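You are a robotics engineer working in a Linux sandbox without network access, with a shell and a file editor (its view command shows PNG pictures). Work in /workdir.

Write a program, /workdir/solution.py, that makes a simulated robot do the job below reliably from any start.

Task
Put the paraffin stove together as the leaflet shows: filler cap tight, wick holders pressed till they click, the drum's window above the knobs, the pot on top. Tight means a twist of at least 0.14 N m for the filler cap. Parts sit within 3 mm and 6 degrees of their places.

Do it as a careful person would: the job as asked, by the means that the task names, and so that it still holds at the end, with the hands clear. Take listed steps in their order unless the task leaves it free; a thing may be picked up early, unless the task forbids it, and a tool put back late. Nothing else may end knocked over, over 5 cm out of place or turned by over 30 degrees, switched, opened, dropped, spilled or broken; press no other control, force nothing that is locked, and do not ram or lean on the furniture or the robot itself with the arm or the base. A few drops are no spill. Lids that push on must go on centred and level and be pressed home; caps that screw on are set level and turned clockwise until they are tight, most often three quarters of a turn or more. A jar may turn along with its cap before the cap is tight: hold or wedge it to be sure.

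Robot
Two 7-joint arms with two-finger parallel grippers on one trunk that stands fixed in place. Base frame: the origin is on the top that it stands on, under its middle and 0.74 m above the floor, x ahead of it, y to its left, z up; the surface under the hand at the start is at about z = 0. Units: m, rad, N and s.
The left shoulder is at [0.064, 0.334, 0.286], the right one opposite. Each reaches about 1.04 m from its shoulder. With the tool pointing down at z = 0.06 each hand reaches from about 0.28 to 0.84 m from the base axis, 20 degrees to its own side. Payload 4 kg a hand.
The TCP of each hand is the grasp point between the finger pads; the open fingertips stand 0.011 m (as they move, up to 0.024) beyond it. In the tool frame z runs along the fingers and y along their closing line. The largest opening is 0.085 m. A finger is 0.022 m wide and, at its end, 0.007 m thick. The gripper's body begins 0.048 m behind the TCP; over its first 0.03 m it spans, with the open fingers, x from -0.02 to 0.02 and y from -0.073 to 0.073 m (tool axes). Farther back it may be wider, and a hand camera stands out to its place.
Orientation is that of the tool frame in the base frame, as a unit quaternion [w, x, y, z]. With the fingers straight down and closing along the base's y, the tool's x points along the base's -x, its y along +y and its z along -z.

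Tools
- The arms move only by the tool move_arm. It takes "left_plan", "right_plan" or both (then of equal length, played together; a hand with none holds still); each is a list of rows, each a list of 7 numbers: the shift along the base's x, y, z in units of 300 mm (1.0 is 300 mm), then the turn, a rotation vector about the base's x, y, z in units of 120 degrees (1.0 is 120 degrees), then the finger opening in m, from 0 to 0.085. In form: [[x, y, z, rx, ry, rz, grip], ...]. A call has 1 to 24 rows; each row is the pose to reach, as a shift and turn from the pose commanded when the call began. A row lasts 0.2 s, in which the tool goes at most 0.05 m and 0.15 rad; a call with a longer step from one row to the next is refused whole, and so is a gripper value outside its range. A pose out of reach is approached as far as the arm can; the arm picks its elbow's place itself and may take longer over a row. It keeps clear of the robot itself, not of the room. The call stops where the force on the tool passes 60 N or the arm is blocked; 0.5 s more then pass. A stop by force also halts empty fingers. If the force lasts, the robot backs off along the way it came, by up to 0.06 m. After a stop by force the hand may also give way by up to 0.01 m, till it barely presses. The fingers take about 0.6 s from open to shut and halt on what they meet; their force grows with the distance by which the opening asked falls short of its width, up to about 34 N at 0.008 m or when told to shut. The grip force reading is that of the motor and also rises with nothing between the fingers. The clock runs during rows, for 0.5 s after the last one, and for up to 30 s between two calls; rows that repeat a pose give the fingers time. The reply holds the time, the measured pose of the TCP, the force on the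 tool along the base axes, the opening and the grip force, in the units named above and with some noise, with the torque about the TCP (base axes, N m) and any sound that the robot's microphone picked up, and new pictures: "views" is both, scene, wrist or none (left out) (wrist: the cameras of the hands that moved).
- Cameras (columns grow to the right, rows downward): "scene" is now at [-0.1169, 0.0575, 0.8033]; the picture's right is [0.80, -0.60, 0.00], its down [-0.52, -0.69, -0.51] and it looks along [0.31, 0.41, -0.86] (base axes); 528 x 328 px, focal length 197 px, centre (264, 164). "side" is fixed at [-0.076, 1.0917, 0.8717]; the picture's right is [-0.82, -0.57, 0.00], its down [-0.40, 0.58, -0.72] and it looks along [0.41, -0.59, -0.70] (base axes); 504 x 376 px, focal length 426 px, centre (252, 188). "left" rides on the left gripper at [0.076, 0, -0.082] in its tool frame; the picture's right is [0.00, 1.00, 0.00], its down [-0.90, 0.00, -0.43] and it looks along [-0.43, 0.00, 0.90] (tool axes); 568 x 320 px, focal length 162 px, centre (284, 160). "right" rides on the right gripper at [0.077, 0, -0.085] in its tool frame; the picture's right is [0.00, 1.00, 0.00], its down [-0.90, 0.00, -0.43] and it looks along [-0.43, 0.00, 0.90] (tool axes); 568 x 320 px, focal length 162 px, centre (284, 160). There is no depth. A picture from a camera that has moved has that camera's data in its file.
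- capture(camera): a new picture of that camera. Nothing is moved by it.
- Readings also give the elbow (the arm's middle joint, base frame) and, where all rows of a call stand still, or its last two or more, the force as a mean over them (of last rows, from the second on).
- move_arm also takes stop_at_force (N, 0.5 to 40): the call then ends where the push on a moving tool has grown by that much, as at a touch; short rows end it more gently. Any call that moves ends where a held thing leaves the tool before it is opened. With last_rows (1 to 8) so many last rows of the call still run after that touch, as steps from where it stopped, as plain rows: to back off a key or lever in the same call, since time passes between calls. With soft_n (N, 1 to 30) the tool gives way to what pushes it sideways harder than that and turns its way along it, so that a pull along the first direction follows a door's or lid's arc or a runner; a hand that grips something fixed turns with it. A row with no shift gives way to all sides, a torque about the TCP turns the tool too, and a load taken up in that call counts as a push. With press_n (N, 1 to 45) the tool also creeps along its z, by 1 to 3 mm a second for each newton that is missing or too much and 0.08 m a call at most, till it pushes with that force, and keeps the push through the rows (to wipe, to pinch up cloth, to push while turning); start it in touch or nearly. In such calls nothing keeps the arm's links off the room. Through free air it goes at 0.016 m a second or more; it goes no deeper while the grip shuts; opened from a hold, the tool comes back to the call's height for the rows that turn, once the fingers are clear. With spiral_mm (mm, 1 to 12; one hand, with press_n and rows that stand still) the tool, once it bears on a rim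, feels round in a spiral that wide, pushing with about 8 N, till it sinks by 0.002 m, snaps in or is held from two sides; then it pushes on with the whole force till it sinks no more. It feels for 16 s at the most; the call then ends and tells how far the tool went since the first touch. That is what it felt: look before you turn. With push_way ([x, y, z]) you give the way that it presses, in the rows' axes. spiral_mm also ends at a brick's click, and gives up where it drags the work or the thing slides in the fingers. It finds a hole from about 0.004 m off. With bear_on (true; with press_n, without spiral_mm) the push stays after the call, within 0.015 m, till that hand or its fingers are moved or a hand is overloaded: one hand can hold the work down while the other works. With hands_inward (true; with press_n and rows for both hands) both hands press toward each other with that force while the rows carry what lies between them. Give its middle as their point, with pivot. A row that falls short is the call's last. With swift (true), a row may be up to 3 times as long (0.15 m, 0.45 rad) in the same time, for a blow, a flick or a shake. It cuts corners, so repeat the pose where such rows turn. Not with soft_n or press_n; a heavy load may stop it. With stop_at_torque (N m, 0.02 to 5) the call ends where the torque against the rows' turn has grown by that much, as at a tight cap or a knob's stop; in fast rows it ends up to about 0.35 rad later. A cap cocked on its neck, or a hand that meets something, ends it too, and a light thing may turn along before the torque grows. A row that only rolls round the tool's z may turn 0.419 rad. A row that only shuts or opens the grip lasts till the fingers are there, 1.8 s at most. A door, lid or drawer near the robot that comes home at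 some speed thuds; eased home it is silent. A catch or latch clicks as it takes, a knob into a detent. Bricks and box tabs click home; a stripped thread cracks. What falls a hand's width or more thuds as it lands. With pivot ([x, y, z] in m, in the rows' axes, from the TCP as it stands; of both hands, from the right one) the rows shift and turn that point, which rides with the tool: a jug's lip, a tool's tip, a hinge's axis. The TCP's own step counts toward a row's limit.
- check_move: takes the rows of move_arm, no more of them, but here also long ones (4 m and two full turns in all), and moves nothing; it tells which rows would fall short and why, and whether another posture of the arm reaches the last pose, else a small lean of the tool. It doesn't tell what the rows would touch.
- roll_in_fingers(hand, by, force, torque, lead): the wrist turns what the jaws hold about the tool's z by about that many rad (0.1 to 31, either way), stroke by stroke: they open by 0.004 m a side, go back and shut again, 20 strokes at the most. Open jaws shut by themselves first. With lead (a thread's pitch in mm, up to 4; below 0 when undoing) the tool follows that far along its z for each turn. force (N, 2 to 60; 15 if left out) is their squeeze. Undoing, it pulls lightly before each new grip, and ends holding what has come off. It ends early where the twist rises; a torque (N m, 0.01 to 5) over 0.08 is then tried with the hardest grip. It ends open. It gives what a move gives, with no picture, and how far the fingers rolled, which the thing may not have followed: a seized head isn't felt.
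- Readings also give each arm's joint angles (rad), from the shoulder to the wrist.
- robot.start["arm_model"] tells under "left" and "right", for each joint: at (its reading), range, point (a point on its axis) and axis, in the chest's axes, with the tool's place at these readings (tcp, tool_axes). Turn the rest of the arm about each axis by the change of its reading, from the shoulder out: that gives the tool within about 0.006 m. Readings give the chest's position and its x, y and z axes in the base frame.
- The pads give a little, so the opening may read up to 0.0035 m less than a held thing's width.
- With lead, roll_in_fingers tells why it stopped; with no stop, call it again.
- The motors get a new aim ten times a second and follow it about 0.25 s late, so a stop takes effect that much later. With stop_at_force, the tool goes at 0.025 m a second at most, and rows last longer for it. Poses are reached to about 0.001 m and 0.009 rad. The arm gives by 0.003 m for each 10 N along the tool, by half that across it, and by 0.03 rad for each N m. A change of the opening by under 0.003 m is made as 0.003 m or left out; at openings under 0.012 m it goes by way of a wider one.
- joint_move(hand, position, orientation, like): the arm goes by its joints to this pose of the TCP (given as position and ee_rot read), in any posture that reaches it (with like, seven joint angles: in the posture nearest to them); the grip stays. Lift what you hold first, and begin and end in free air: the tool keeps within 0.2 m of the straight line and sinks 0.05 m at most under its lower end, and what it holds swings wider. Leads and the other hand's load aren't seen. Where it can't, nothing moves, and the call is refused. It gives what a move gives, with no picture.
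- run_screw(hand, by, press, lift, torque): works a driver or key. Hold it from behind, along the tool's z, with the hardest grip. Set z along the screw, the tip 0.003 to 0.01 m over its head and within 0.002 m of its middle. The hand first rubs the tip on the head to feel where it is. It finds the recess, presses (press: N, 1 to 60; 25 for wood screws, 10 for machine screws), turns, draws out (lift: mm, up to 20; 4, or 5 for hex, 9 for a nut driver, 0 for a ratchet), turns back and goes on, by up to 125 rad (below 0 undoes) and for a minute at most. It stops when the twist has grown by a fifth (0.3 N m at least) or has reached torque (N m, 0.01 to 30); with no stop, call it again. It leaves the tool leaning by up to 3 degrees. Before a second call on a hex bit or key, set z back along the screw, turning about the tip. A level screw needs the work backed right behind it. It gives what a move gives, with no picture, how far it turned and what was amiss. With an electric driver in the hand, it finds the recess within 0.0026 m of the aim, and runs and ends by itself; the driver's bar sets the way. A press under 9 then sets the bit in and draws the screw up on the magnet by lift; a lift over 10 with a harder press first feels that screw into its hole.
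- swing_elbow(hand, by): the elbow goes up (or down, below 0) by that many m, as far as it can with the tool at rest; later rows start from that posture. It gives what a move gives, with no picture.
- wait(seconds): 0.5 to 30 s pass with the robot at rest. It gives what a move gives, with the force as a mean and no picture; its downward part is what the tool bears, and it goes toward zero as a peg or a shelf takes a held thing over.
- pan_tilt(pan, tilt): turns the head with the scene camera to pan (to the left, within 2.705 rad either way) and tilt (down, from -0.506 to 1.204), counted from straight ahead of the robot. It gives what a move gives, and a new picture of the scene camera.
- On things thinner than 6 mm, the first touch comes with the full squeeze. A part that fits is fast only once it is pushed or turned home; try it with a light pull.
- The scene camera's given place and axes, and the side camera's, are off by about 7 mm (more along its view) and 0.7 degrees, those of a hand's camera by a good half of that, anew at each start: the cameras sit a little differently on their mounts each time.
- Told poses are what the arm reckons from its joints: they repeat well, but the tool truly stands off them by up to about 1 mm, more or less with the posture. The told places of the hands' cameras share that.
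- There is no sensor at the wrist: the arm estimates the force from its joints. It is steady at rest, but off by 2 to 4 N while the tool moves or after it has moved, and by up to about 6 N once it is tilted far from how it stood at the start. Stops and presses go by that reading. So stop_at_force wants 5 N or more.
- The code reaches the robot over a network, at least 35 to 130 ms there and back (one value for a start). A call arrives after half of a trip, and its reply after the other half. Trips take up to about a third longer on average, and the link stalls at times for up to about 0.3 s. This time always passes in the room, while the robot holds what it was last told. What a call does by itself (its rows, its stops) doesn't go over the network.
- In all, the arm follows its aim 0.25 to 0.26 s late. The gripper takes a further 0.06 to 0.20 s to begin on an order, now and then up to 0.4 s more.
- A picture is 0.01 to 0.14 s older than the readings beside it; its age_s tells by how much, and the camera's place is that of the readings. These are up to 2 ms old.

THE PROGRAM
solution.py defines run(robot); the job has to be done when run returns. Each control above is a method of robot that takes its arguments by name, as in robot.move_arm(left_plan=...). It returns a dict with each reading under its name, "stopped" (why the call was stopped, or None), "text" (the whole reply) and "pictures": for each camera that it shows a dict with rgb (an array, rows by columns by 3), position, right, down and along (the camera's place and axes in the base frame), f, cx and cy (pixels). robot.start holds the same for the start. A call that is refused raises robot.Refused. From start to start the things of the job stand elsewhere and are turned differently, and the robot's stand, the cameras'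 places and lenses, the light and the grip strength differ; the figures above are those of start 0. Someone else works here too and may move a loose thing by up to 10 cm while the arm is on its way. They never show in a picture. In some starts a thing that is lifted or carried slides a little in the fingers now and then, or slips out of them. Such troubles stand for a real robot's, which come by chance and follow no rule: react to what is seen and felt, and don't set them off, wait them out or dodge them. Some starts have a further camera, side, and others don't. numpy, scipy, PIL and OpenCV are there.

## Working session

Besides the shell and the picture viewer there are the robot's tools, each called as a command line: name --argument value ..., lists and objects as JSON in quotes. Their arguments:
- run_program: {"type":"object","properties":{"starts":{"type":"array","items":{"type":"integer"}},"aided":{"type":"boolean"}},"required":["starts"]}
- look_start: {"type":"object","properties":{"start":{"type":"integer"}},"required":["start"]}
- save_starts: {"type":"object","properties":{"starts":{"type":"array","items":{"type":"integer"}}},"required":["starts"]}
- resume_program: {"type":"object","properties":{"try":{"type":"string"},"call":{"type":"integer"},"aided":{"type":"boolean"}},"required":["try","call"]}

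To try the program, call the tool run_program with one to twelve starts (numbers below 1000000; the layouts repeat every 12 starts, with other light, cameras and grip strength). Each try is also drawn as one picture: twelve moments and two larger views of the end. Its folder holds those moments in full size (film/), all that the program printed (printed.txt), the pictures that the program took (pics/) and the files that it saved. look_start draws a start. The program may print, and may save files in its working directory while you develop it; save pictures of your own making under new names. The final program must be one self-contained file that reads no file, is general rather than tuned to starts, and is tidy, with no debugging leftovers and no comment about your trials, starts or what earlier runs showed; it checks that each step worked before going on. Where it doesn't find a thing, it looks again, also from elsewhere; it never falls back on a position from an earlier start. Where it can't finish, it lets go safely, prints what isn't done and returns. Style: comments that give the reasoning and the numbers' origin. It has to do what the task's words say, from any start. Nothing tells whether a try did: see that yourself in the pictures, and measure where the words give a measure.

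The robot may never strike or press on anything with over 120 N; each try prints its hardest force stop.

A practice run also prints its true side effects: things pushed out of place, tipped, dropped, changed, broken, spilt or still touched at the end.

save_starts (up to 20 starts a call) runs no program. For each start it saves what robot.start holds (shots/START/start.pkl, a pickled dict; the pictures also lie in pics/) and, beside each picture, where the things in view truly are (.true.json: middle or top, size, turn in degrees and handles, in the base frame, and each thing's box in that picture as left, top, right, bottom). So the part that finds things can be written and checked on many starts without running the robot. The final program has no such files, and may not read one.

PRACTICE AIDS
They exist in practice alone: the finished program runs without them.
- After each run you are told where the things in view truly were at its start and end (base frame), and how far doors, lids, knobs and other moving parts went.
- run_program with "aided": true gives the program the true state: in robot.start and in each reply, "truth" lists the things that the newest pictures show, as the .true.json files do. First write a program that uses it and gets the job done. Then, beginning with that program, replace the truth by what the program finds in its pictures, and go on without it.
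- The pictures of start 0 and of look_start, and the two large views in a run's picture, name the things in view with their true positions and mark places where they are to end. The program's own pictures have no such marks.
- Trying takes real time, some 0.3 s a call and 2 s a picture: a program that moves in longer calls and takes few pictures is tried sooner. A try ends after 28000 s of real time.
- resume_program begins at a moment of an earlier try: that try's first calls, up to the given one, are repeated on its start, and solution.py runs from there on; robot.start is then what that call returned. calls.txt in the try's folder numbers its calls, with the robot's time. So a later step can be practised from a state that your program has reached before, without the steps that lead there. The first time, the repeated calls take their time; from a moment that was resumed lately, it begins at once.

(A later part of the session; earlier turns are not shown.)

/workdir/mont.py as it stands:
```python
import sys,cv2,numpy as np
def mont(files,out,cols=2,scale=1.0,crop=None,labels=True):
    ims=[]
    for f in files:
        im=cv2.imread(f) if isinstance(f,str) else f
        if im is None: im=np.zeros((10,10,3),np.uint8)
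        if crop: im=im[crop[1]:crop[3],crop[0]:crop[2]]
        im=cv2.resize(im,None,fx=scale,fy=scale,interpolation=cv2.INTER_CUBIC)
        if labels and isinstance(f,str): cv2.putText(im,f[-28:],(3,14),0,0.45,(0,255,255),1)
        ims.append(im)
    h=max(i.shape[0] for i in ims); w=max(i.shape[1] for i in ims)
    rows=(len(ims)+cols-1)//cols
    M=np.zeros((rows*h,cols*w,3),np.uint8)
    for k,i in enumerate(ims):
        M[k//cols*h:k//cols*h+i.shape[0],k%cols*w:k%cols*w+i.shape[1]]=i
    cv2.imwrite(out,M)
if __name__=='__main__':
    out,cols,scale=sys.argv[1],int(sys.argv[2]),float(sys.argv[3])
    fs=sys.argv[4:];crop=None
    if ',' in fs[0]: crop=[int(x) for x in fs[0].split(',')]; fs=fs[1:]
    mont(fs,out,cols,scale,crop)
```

View /workdir/v/a.png

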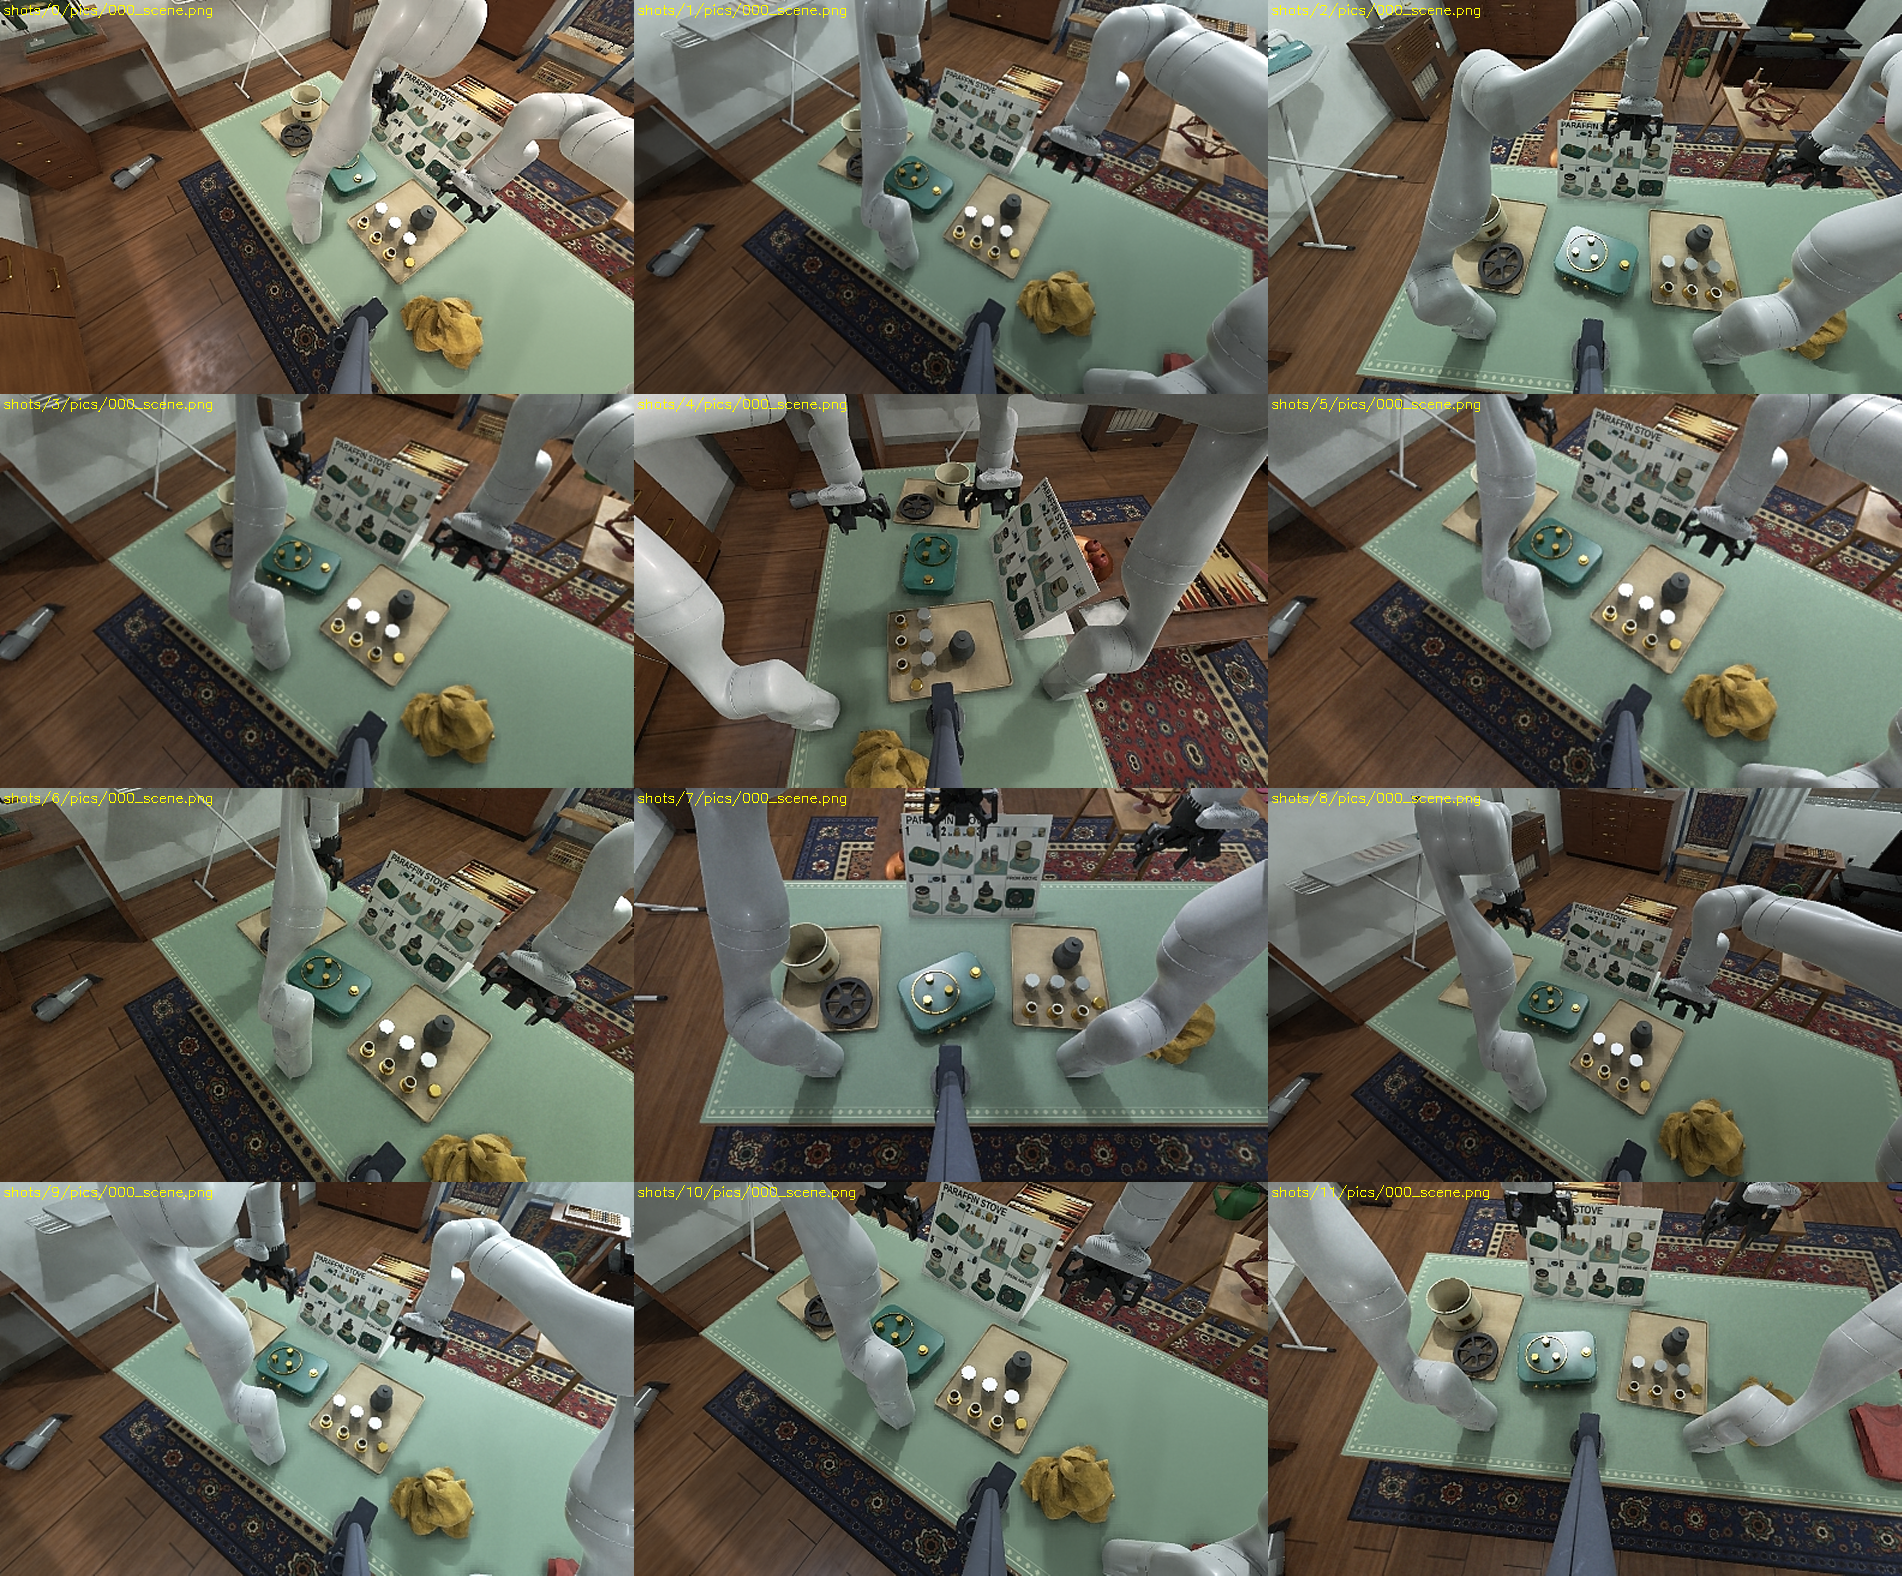

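View /workdir/v/b.png

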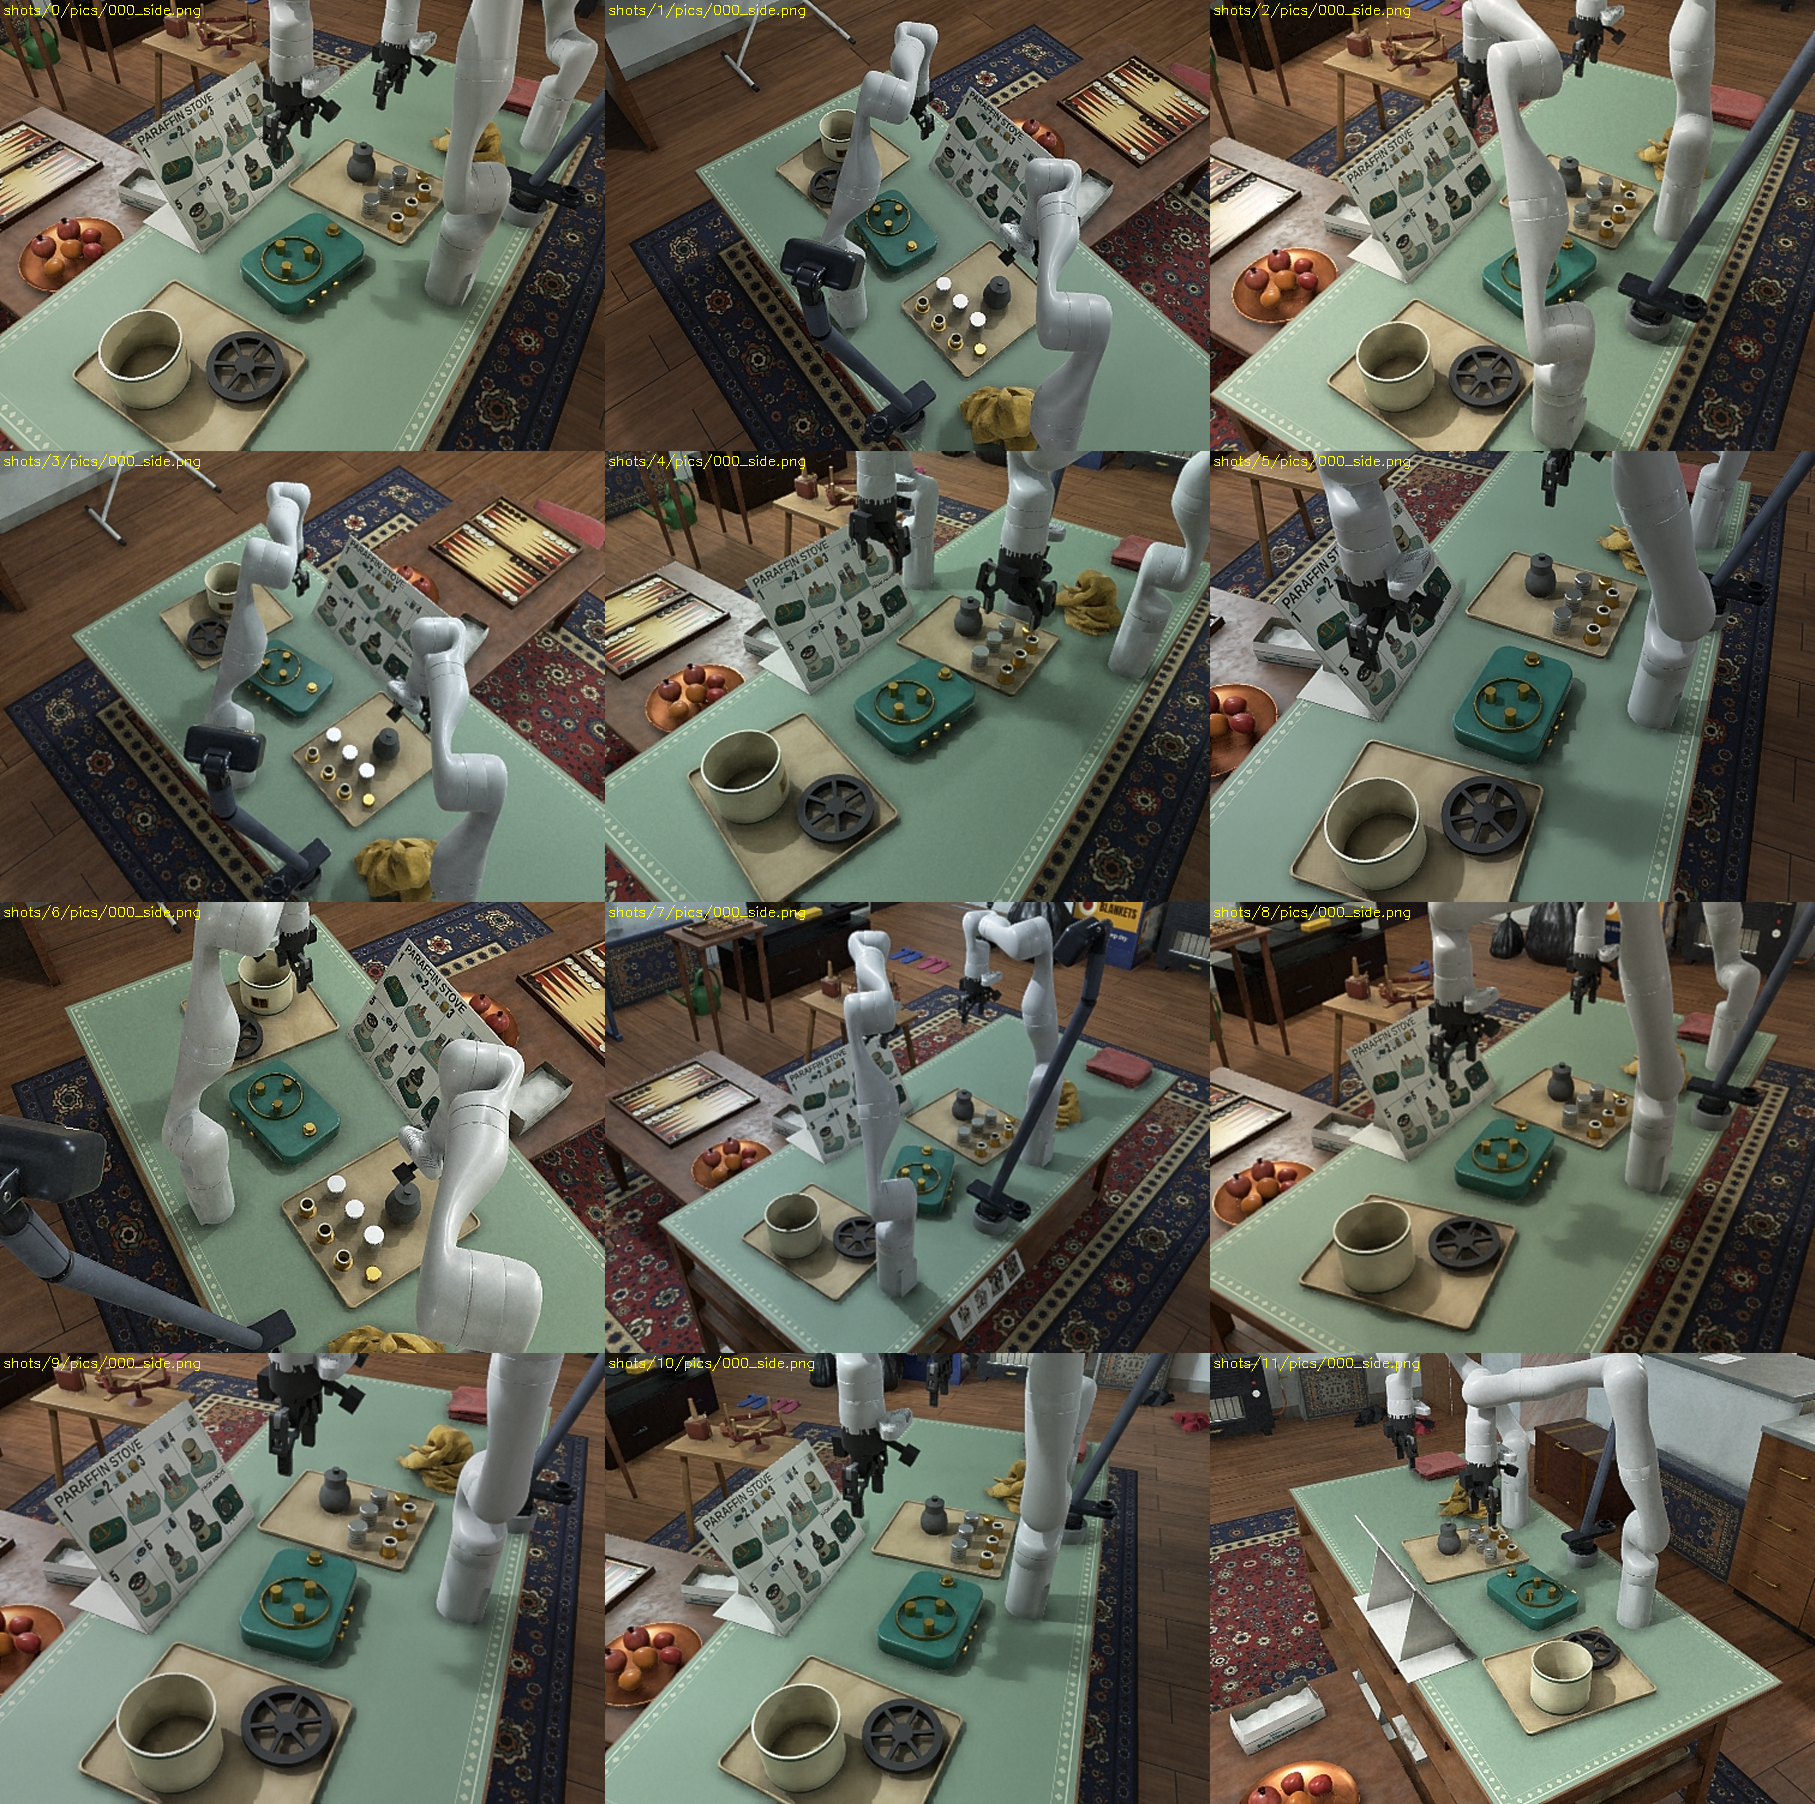

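look_start --start 7

```text
time: 0.0
left_position: [0.4592, -0.0178, 0.3691]
left_ee_rot: [0.0, 0.001, 1.0, 0.0]
left_contact_force: [0.0, 0.0, 0.0]
left_ft_torque: [0.0, 0.0, 0.0]
left_finger_gap: 0.0851
left_finger_force: 0.1
left_joint angles: [0.618, 0.553, -0.206, 0.92, 0.108, 1.677, 2.36]
left_elbow: [0.2422, 0.2069, 0.6451]
right_position: [0.4255, -0.4606, 0.3241]
right_ee_rot: [-0.001, -0.002, 1.0, 0.0]
right_contact_force: [0.0, 0.0, 0.0]
right_ft_torque: [0.0, 0.0, 0.0]
right_finger_gap: 0.0851
right_finger_force: 0.2
right_joint angles: [0.37, 0.246, 0.92, 1.609, -0.197, 1.388, -2.566]
right_elbow: [0.1631, -0.299, 0.6931]
chest position: [-0.0001, -0.0001, 0.2857]
chest axes: [[1.0, -0.0004, 0.0], [0.0004, 1.0, 0.0], [0.0, 0.0, 1.0]]
head pan, tilt: [-0.003, 1.131]
pictures: runs/002_start7/pics/000_scene.png, runs/002_start7/pics/000_right.png, runs/002_start7/pics/000_left.png, runs/002_start7/pics/000_side.png
```

```bash
cd /workdir; python3 mont.py v/a.png 3 1.1 $(for s in 0 1 2 3 4 5 6 7 8 9 10 11; do echo shots/$s/pics/000_left.png; done); python3 mont.py v/b.png 1 5 0,30,250,250 shots/9/pics/000_side.png
```

```text
(no output)
```

View /workdir/v/a.png

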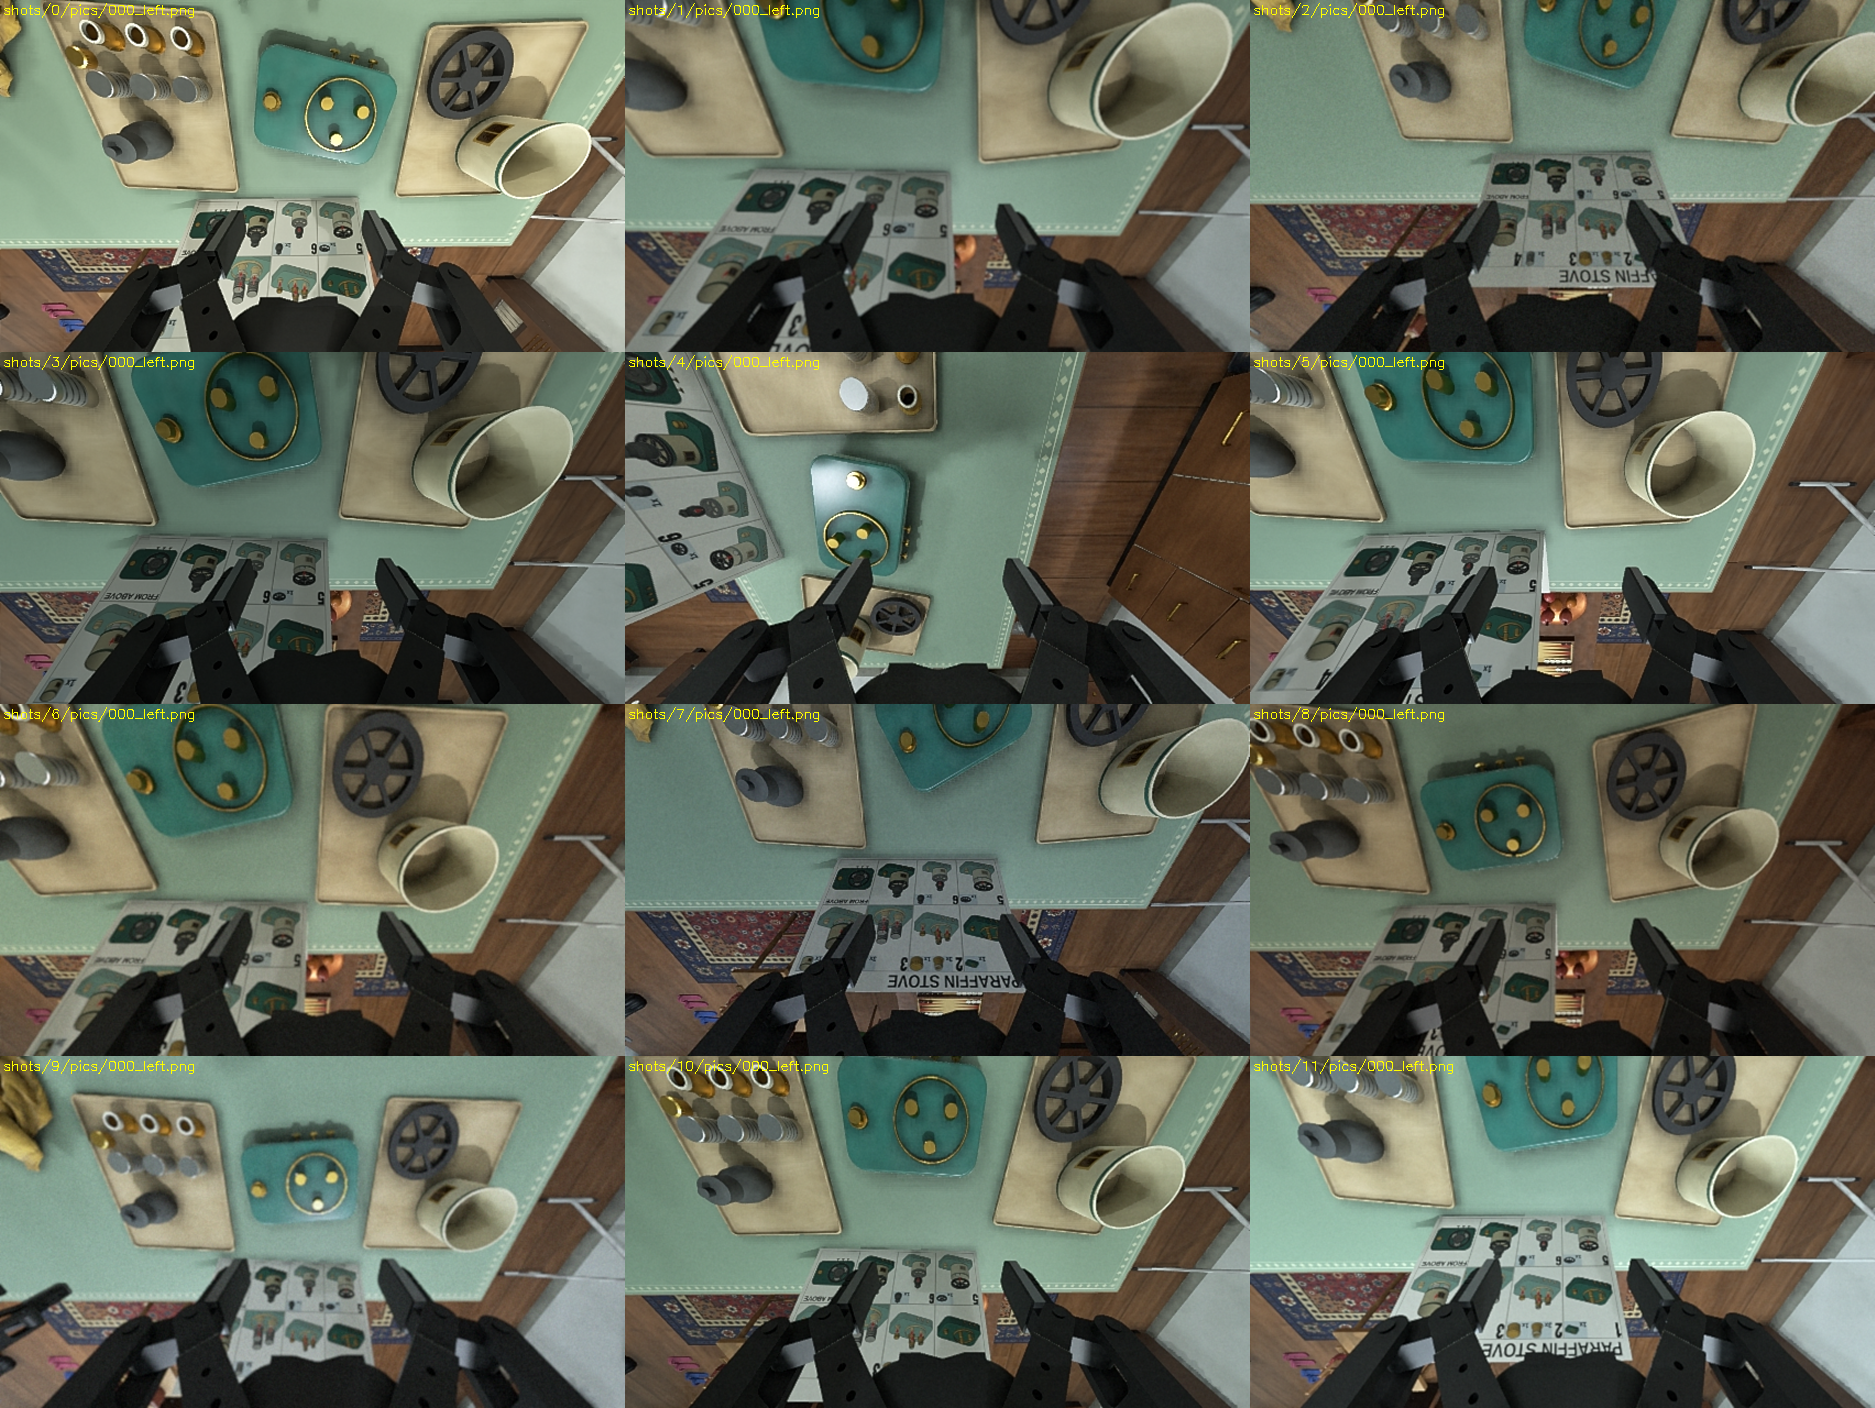

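```bash
cd /workdir; cat > lib0.py <<'E'
import numpy as np, cv2, pickle, os
from scipy.spatial.transform import Rotation as Rot
def qR(q): return Rot.from_quat([q[1],q[2],q[3],q[0]]).as_matrix()
def Rq(R):
    x,y,z,w=Rot.from_matrix(R).as_quat(); return [float(w),float(x),float(y),float(z)]
DOWN=np.diag([-1.,1.,-1.])
def Rz(a): return Rot.from_rotvec([0,0,a]).as_matrix()
def Ry(a): return Rot.from_rotvec([0,a,0]).as_matrix()
def tool(yaw=0,pitch=0): return Rz(np.radians(yaw))@Ry(-np.radians(pitch))@DOWN
class B:
    def __init__(s,robot):
        s.r=robot; s.last=robot.start; s.grip={'left':0.085,'right':0.085}; s.n=0; s.log=[]
    def pose(s,h): return np.array(s.last[h+'_position']),qR(s.last[h+'_ee_rot'])
    def show(s,h,tag=''):
        l=s.last
        print(tag,'t',l['time'],l[h+'_position'],'F',l[h+'_contact_force'],'T',l[h+'_ft_torque'],'gap',l[h+'_finger_gap'],l[h+'_finger_force'],'q',l[h+'_joint angles'],l['stopped'])
    def go(s,h,p=None,R=None,grip=None,step=0.045,rstep=0.14,hold=0,**kw):
        p0,R0=s.pose(h)
        d=np.zeros(3) if p is None else np.array(p)-p0
        w=np.zeros(3) if R is None else Rot.from_matrix(R@R0.T).as_rotvec()
        return s.rel(h,d,w,grip,step,rstep,hold,**kw)
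    def rel(s,h,d,w=(0,0,0),grip=None,step=0.045,rstep=0.14,hold=0,**kw):
        d=np.array(d,float);w=np.array(w,float)
        if grip is not None: s.grip[h]=grip
        n=max(1,int(np.ceil(max(np.linalg.norm(d)/step,np.linalg.norm(w)/rstep))))
        while n>0:
            m=min(n,24-hold)
            rows=[list(d*(i+1)/n/0.3)+list(w*(i+1)/n/np.radians(120))+[s.grip[h]] for i in range(m)]
            if m==n: rows+=[rows[-1]]*hold
            rows=[[float(x) for x in r] for r in rows]
            s.last=s.r.move_arm(**{h+'_plan':rows},**kw)
            d=d*(n-m)/n; w=w*(n-m)/n; n-=m
            if s.last['stopped']: break
        return s.last
    def snap(s,cam,tag=''):
        r=s.r.capture(camera=cam); s.last=r
        p=r['pictures'][cam]
        s.n+=1
        pickle.dump(dict(pic=p,read={k:v for k,v in r.items() if k!='pictures'}),open(f'p{s.n:03d}_{cam}_{tag}.pkl','wb'))
        cv2.imwrite(f'p{s.n:03d}_{cam}_{tag}.png',p['rgb'][:,:,::-1])
        return p
    def cam_at(s,h,c,yaw,pitch):
        R=tool(yaw,pitch)
        s.go(h,np.array(c)-R@np.array([0.0765,0,-0.083]),R,hold=1)
E
cat lib0.py > solution.py; cat >> solution.py <<'E'
def run(robot):
    b=B(robot)
    print(os.getcwd(), os.path.exists('/workdir/lib0.py'))
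    b.go('left',[0.35,-0.02,0.30],tool(0,0)); b.show('left'); print(b.last['text'])
    b.snap('left','a')
    for c in ([0.42,-0.07,0.30],[0.455,0.04,0.28],[0.455,-0.06,0.28],[0.455,-0.16,0.28],[0.43,-0.16,0.17],[0.43,-0.06,0.17],[0.43,0.04,0.17]):
        b.cam_at('left',c,0,20 if c[2]>0.2 else 22); b.show('left'); b.snap('left','leaf')
    b.go('left',[0.35,0.05,0.30],tool(0,0))
    b.go('left',[0.26,0.04,0.12],tool(0,0)); b.show('left'); b.snap('left','tank')
    b.go('left',[0.26,-0.06,0.10],tool(0,0)); b.show('left'); b.snap('left','tank')
    b.go('left',[0.35,0.05,0.30],tool(0,0))
    b.go('left',[0.33,0.36,0.25],tool(0,0));b.show('left'); b.snap('left','drum')
    b.go('left',[0.35,0.41,0.16],tool(0,0));b.show('left'); b.snap('left','drum')
    b.go('left',[0.35,0.41,0.3],tool(0,0))
    b.go('right',[0.26,-0.3,0.25],tool(0,0));b.show('right'); b.snap('right','tray')
    b.go('right',[0.24,-0.3,0.12],tool(0,0));b.show('right'); b.snap('right','tray')
    print(b.last)
E
```

```text
(no output)
```

View /workdir/runs/002_start7/pics/000_scene.png

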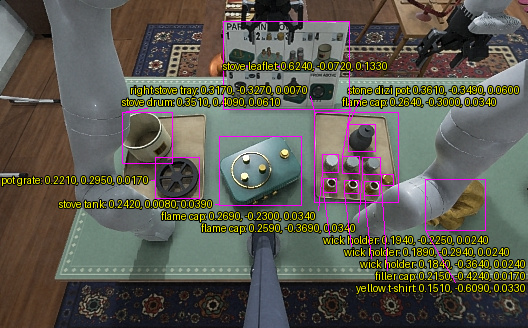

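run_program --starts '[7]'

```text
start 7: the program crashed; ended at 1 s after 2 calls; force stops 0; side effects: none; picture: runs/003_start7/film.png
truly, at the start (base frame, m): stove tank middle [0.242, 0.008, 0.039], turned -63.0 degrees; flame cap middle [0.269, -0.23, 0.034], turned -94.0 degrees; flame cap middle [0.264, -0.3, 0.034], turned -94.0 degrees; flame cap middle [0.259, -0.369, 0.034], turned -94.0 degrees; stove drum middle [0.351, 0.409, 0.061], turned -36.0 degrees; pot grate middle [0.221, 0.295, 0.017], turned -86.0 degrees; stone dizi pot middle [0.361, -0.349, 0.06], turned -94.0 degrees; wick holder middle [0.194, -0.225, 0.024], turned -94.0 degrees; wick holder middle [0.189, -0.294, 0.024], turned -94.0 degrees; wick holder middle [0.184, -0.364, 0.024], turned -94.0 degrees; filler cap middle [0.215, -0.424, 0.017], turned -94.0 degrees; stove leaflet middle [0.624, -0.072, 0.133], turned -90.0 degrees; right stove tray middle [0.317, -0.327, 0.007], turned -94.0 degrees; yellow t-shirt middle [0.151, -0.609, 0.033], its own corners (two of the hem, then the upper outer ends) [[0.087, -0.604, 0.001], [0.125, -0.614, 0.001], [0.176, -0.702, 0.001], [0.101, -0.53, 0.001]], the middle of its top edge [0.248, -0.625, 0.002], 22% lying open
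truly, at the end (base frame, m): stove tank middle [0.242, 0.008, 0.039], turned -63.0 degrees; flame cap middle [0.269, -0.23, 0.034], turned -94.0 degrees; flame cap middle [0.264, -0.3, 0.034], turned -94.0 degrees; flame cap middle [0.259, -0.369, 0.034], turned -94.0 degrees; stove drum middle [0.351, 0.409, 0.061], turned -36.0 degrees; pot grate middle [0.221, 0.295, 0.017], turned -86.0 degrees; stone dizi pot middle [0.361, -0.349, 0.06], turned -94.0 degrees; wick holder middle [0.194, -0.225, 0.024], turned -94.0 degrees; wick holder middle [0.189, -0.294, 0.024], turned -94.0 degrees; wick holder middle [0.184, -0.364, 0.024], turned -94.0 degrees; filler cap middle [0.215, -0.424, 0.017], turned -94.0 degrees; stove leaflet middle [0.624, -0.072, 0.133], turned -90.0 degrees; right stove tray middle [0.317, -0.327, 0.007], turned -94.0 degrees; yellow t-shirt middle [0.151, -0.609, 0.033], its own corners (two of the hem, then the upper outer ends) [[0.087, -0.604, 0.001], [0.125, -0.614, 0.001], [0.176, -0.702, 0.001], [0.101, -0.53, 0.001]], the middle of its top edge [0.248, -0.625, 0.002], 22% lying open
/workdir/runs/003_start7 True
 t 1.3 [0.3496, -0.0202, 0.3004] F [1.0, -0.7, 1.0] T [0.02, 0.17, 0.03] gap 0.0851 0.1 q [0.7, 0.374, -0.262, 1.429, 0.099, 1.349, 2.176] None
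time: 1.3
left_position: [0.3496, -0.0202, 0.3004]
left_ee_rot: [0.001, 0.001, 1.0, 0.0]
left_contact_force: [1.0, -0.7, 1.0]
left_ft_torque: [0.02, 0.17, 0.03]
left_finger_gap: 0.0851
left_finger_force: 0.1
left_joint angles: [0.7, 0.374, -0.262, 1.429, 0.099, 1.349, 2.176]
left_elbow: [0.1799, 0.236, 0.678]
right_position: [0.4257, -0.4604, 0.3241]
right_ee_rot: [-0.001, -0.002, 1.0, 0.0]
right_contact_force: [-0.2, 0.0, 0.4]
right_ft_torque: [-0.06, 0.12, 0.04]
right_finger_gap: 0.0851
right_finger_force: 0.0
right_joint angles: [0.37, 0.246, 0.92, 1.607, -0.197, 1.388, -2.566]
right_elbow: [0.1631, -0.299, 0.6931]
left joints allow a turn about the tool's z of: [1.745, -6.283]
chest position: [-0.0001, -0.0001, 0.2857]
chest axes: [[1.0, 0.0, 0.0], [0.0, 1.0, 0.0], [0.0, 0.0, 1.0]]
head pan, tilt: [-0.003, 1.131]
Traceback (most recent call last):
  File "solution.py", line 51, in run
    b.cam_at('left',c,0,20 if c[2]>0.2 else 22); b.show('left'); b.snap('left','leaf')
    ~~~~~~~~^^^^^^^^^^^^^^^^^^^^^^^^^^^^^^^^^^^
  File "solution.py", line 44, in cam_at
    s.go(h,np.array(c)-R@np.array([0.0765,0,-0.083]),R,hold=1)
    ~~~~^^^^^^^^^^^^^^^^^^^^^^^^^^^^^^^^^^^^^^^^^^^^^^^^^^^^^^
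  File "solution.py", line 18, in go
    p0,R0=s.pose(h)
          ~~~~~~^^^
  File "solution.py", line 13, in pose
    def pose(s,h): return np.array(s.last[h+'_position']),qR(s.last[h+'_ee_rot'])
                                   ~~~~~~^^^^^^^^^^^^^^^
KeyError: 'left_position'
```

```bash
cd /workdir; sed -i 's/r=s.r.capture(camera=cam); s.last=r/r=s.r.capture(camera=cam)/; s/for k,v in r.items() if k/for k,v in s.last.items() if k/' lib0.py solution.py; sed -i 's/    print(b.last)/    print(robot.capture(camera="scene")["text"])/' solution.py
```

```text
(no output)
```

run_program --starts '[7]'

```text
start 7: the program ran to its end; ended at 34 s after 32 calls; force stops 0; side effects: none; picture: runs/004_start7/film.png
truly, at the start (base frame, m): stove tank middle [0.242, 0.008, 0.039], turned -63.0 degrees; flame cap middle [0.269, -0.23, 0.034], turned -94.0 degrees; flame cap middle [0.264, -0.3, 0.034], turned -94.0 degrees; flame cap middle [0.259, -0.369, 0.034], turned -94.0 degrees; stove drum middle [0.351, 0.409, 0.061], turned -36.0 degrees; pot grate middle [0.221, 0.295, 0.017], turned -86.0 degrees; stone dizi pot middle [0.361, -0.349, 0.06], turned -94.0 degrees; wick holder middle [0.194, -0.225, 0.024], turned -94.0 degrees; wick holder middle [0.189, -0.294, 0.024], turned -94.0 degrees; wick holder middle [0.184, -0.364, 0.024], turned -94.0 degrees; filler cap middle [0.215, -0.424, 0.017], turned -94.0 degrees; stove leaflet middle [0.624, -0.072, 0.133], turned -90.0 degrees; right stove tray middle [0.317, -0.327, 0.007], turned -94.0 degrees; yellow t-shirt middle [0.151, -0.609, 0.033], its own corners (two of the hem, then the upper outer ends) [[0.087, -0.604, 0.001], [0.125, -0.614, 0.001], [0.176, -0.702,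 0.001], [0.101, -0.53, 0.001]], the middle of its top edge [0.248, -0.625, 0.002], 22% lying open
truly, at the end (base frame, m): stove tank middle [0.242, 0.008, 0.039], turned -63.0 degrees; flame cap middle [0.269, -0.23, 0.034], turned -94.0 degrees; flame cap middle [0.264, -0.3, 0.034], turned -94.0 degrees; flame cap middle [0.259, -0.369, 0.034], turned -94.0 degrees; stove drum middle [0.351, 0.409, 0.061], turned -36.0 degrees; pot grate middle [0.221, 0.295, 0.017], turned -86.0 degrees; stone dizi pot middle [0.361, -0.349, 0.06], turned -94.0 degrees; wick holder middle [0.194, -0.225, 0.024], turned -94.0 degrees; wick holder middle [0.189, -0.294, 0.024], turned -94.0 degrees; wick holder middle [0.184, -0.364, 0.024], turned -94.0 degrees; filler cap middle [0.215, -0.424, 0.017], turned -94.0 degrees; right stove tray middle [0.317, -0.327, 0.007], turned -94.0 degrees; left stove tray middle [0.307, 0.353, 0.007], turned -86.0 degrees; yellow t-shirt middle [0.151, -0.609, 0.033], its own corners (two of the hem, then the upper outer ends) [[0.087, -0.604, 0.001], [0.125, -0.614, 0.001], [0.176, -0.702, 0.001], [0.101, -0.53, 0.001]], the middle of its top edge [0.248, -0.625, 0.002], 22% lying open; stove leaflet middle [0.624, -0.072, 0.133], turned -90.0 degrees
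.262, 1.429, 0.099, 1.349, 2.176]
left_elbow: [0.1799, 0.236, 0.678]
right_position: [0.4257, -0.4604, 0.3241]
right_ee_rot: [-0.001, -0.002, 1.0, 0.0]
right_contact_force: [-0.1, 0.1, 0.6]
right_ft_torque: [-0.03, 0.04, 0.03]
right_finger_gap: 0.0851
right_finger_force: 0.0
right_joint angles: [0.37, 0.246, 0.92, 1.607, -0.197, 1.388, -2.566]
right_elbow: [0.1631, -0.299, 0.6931]
left joints allow a turn about the tool's z of: [1.745, -6.283]
chest position: [-0.0001, -0.0001, 0.2857]
chest axes: [[1.0, 0.0, 0.0], [0.0, 1.0, 0.0], [0.0, 0.0, 1.0]]
head pan, tilt: [-0.003, 1.131]
 t 3.2 [0.5212, -0.0699, 0.2479] F [2.3, -0.1, -1.3] T [0.11, 0.22, -0.05] gap 0.0851 0.0 q [0.775, 0.602, -0.119, 1.278, 0.379, 1.066, 2.121] None
 t 4.6 [0.5548, 0.0403, 0.2285] F [4.2, -0.1, 0.2] T [0.08, 0.41, -0.02] gap 0.0851 0.0 q [0.545, 0.508, -0.143, 1.513, 0.367, 0.878, 2.276] None
 t 6.1 [0.5547, -0.0604, 0.2269] F [2.9, -0.8, 0.0] T [0.12, 0.32, -0.03] gap 0.0851 0.0 q [0.724, 0.654, -0.11, 1.251, 0.37, 1.021, 2.182] None
 t 7.5 [0.5554, -0.1601, 0.229] F [1.5, -1.4, -1.4] T [0.25, -0.01, -0.03] gap 0.0851 0.0 q [0.857, 0.848, -0.11, 0.871, 0.384, 1.227, 2.131] None
 t 9.0 [0.5327, -0.159, 0.1218] F [3.6, 0.0, -0.5] T [0.12, 0.35, -0.08] gap 0.0851 0.0 q [0.909, 0.89, -0.065, 1.154, 0.459, 0.922, 1.946] None
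 t 10.4 [0.5319, -0.0607, 0.1223] F [4.1, -0.4, 0.1] T [0.16, 0.45, -0.06] gap 0.0851 0.1 q [0.808, 0.728, -0.037, 1.496, 0.48, 0.712, 1.97] None
 t 11.9 [0.5317, 0.0404, 0.121] F [3.5, -1.5, -1.0] T [0.39, 0.33, 0.01] gap 0.0851 0.0 q [0.648, 0.602, -0.044, 1.766, 0.532, 0.525, 2.035] None
 t 15.3 [0.2601, 0.0403, 0.1201] F [1.2, 1.1, 1.2] T [-0.11, 0.04, 0.08] gap 0.0851 0.0 q [0.737, 0.407, -0.295, 2.079, 0.182, 0.684, 1.993] None
 t 16.7 [0.2599, -0.0603, 0.1] F [1.0, -0.3, 0.5] T [0.05, 0.04, -0.02] gap 0.0851 0.0 q [0.916, 0.588, -0.258, 1.82, 0.204, 0.761, 1.862] None
 t 23.5 [0.3308, 0.3598, 0.249] F [1.2, -0.3, 1.7] T [-0.04, 0.13, 0.06] gap 0.0851 0.1 q [-1.312, 0.641, -1.834, 2.047, 0.637, 1.342, 2.395] None
 t 24.9 [0.3497, 0.4093, 0.1601] F [1.3, 0.4, 1.0] T [-0.11, 0.14, -0.04] gap 0.0851 0.1 q [-1.25, 0.78, -1.566, 2.154, 0.873, 1.168, 2.391] None
 t 30.0 [0.26, -0.3001, 0.2492] F [-1.2, 1.7, 1.5] T [-0.41, -0.08, -0.1] gap 0.0851 0.1 q [-0.59, -0.22, -0.574, 2.208, -0.129, 1.122, -3.056] None
 t 33.6 [0.2407, -0.2999, 0.1212] F [0.3, 2.3, 2.7] T [-0.62, 0.38, -0.04] gap 0.0851 0.1 q [-1.827, -0.443, -1.529, 2.532, -0.675, 0.756, -2.311] None
taken
```

```bash
cd /workdir; ls runs/004_start7 runs/004_start7/film; cat runs/004_start7/calls.txt | cut -c1-200 | head -8; python3 - <<'E'
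import cv2,glob
from mont import mont
fs=sorted(glob.glob('runs/004_start7/p0*leaf.png'))
mont([cv2.imread(f)[::-1,::-1].copy()[90:] for f in fs],'v/a.png',2,1.7)
fs=sorted(glob.glob('runs/004_start7/p0*.png'))[8:]
mont(fs,'v/b.png',2,1.7)
E
```

```text
runs/004_start7:
calls.txt
film
film.png
p001_left_a.pkl
p001_left_a.png
p002_left_leaf.pkl
p002_left_leaf.png
p003_left_leaf.pkl
p003_left_leaf.png
p004_left_leaf.pkl
p004_left_leaf.png
p005_left_leaf.pkl
p005_left_leaf.png
p006_left_leaf.pkl
p006_left_leaf.png
p007_left_leaf.pkl
p007_left_leaf.png
p008_left_leaf.pkl
p008_left_leaf.png
p009_left_tank.pkl
p009_left_tank.png
p010_left_tank.pkl
p010_left_tank.png
p011_left_drum.pkl
p011_left_drum.png
p012_left_drum.pkl
p012_left_drum.png
p013_right_tray.pkl
p013_right_tray.png
p014_right_tray.pkl
p014_right_tray.png
pics
printed.txt
solution.py

runs/004_start7/film:
00_0s.png
01_6s.png
02_6s.png
03_12s.png
04_19s.png
05_19s.png
06_25s.png
07_25s.png
08_30s.png
09_34s.png
10_34s.png
11_34s.png
1 1.3 s move_arm
2 1.4 s capture
3 3.2 s move_arm
4 3.2 s capture
5 4.6 s move_arm
6 4.7 s capture
7 6.1 s move_arm
8 6.1 s capture
```

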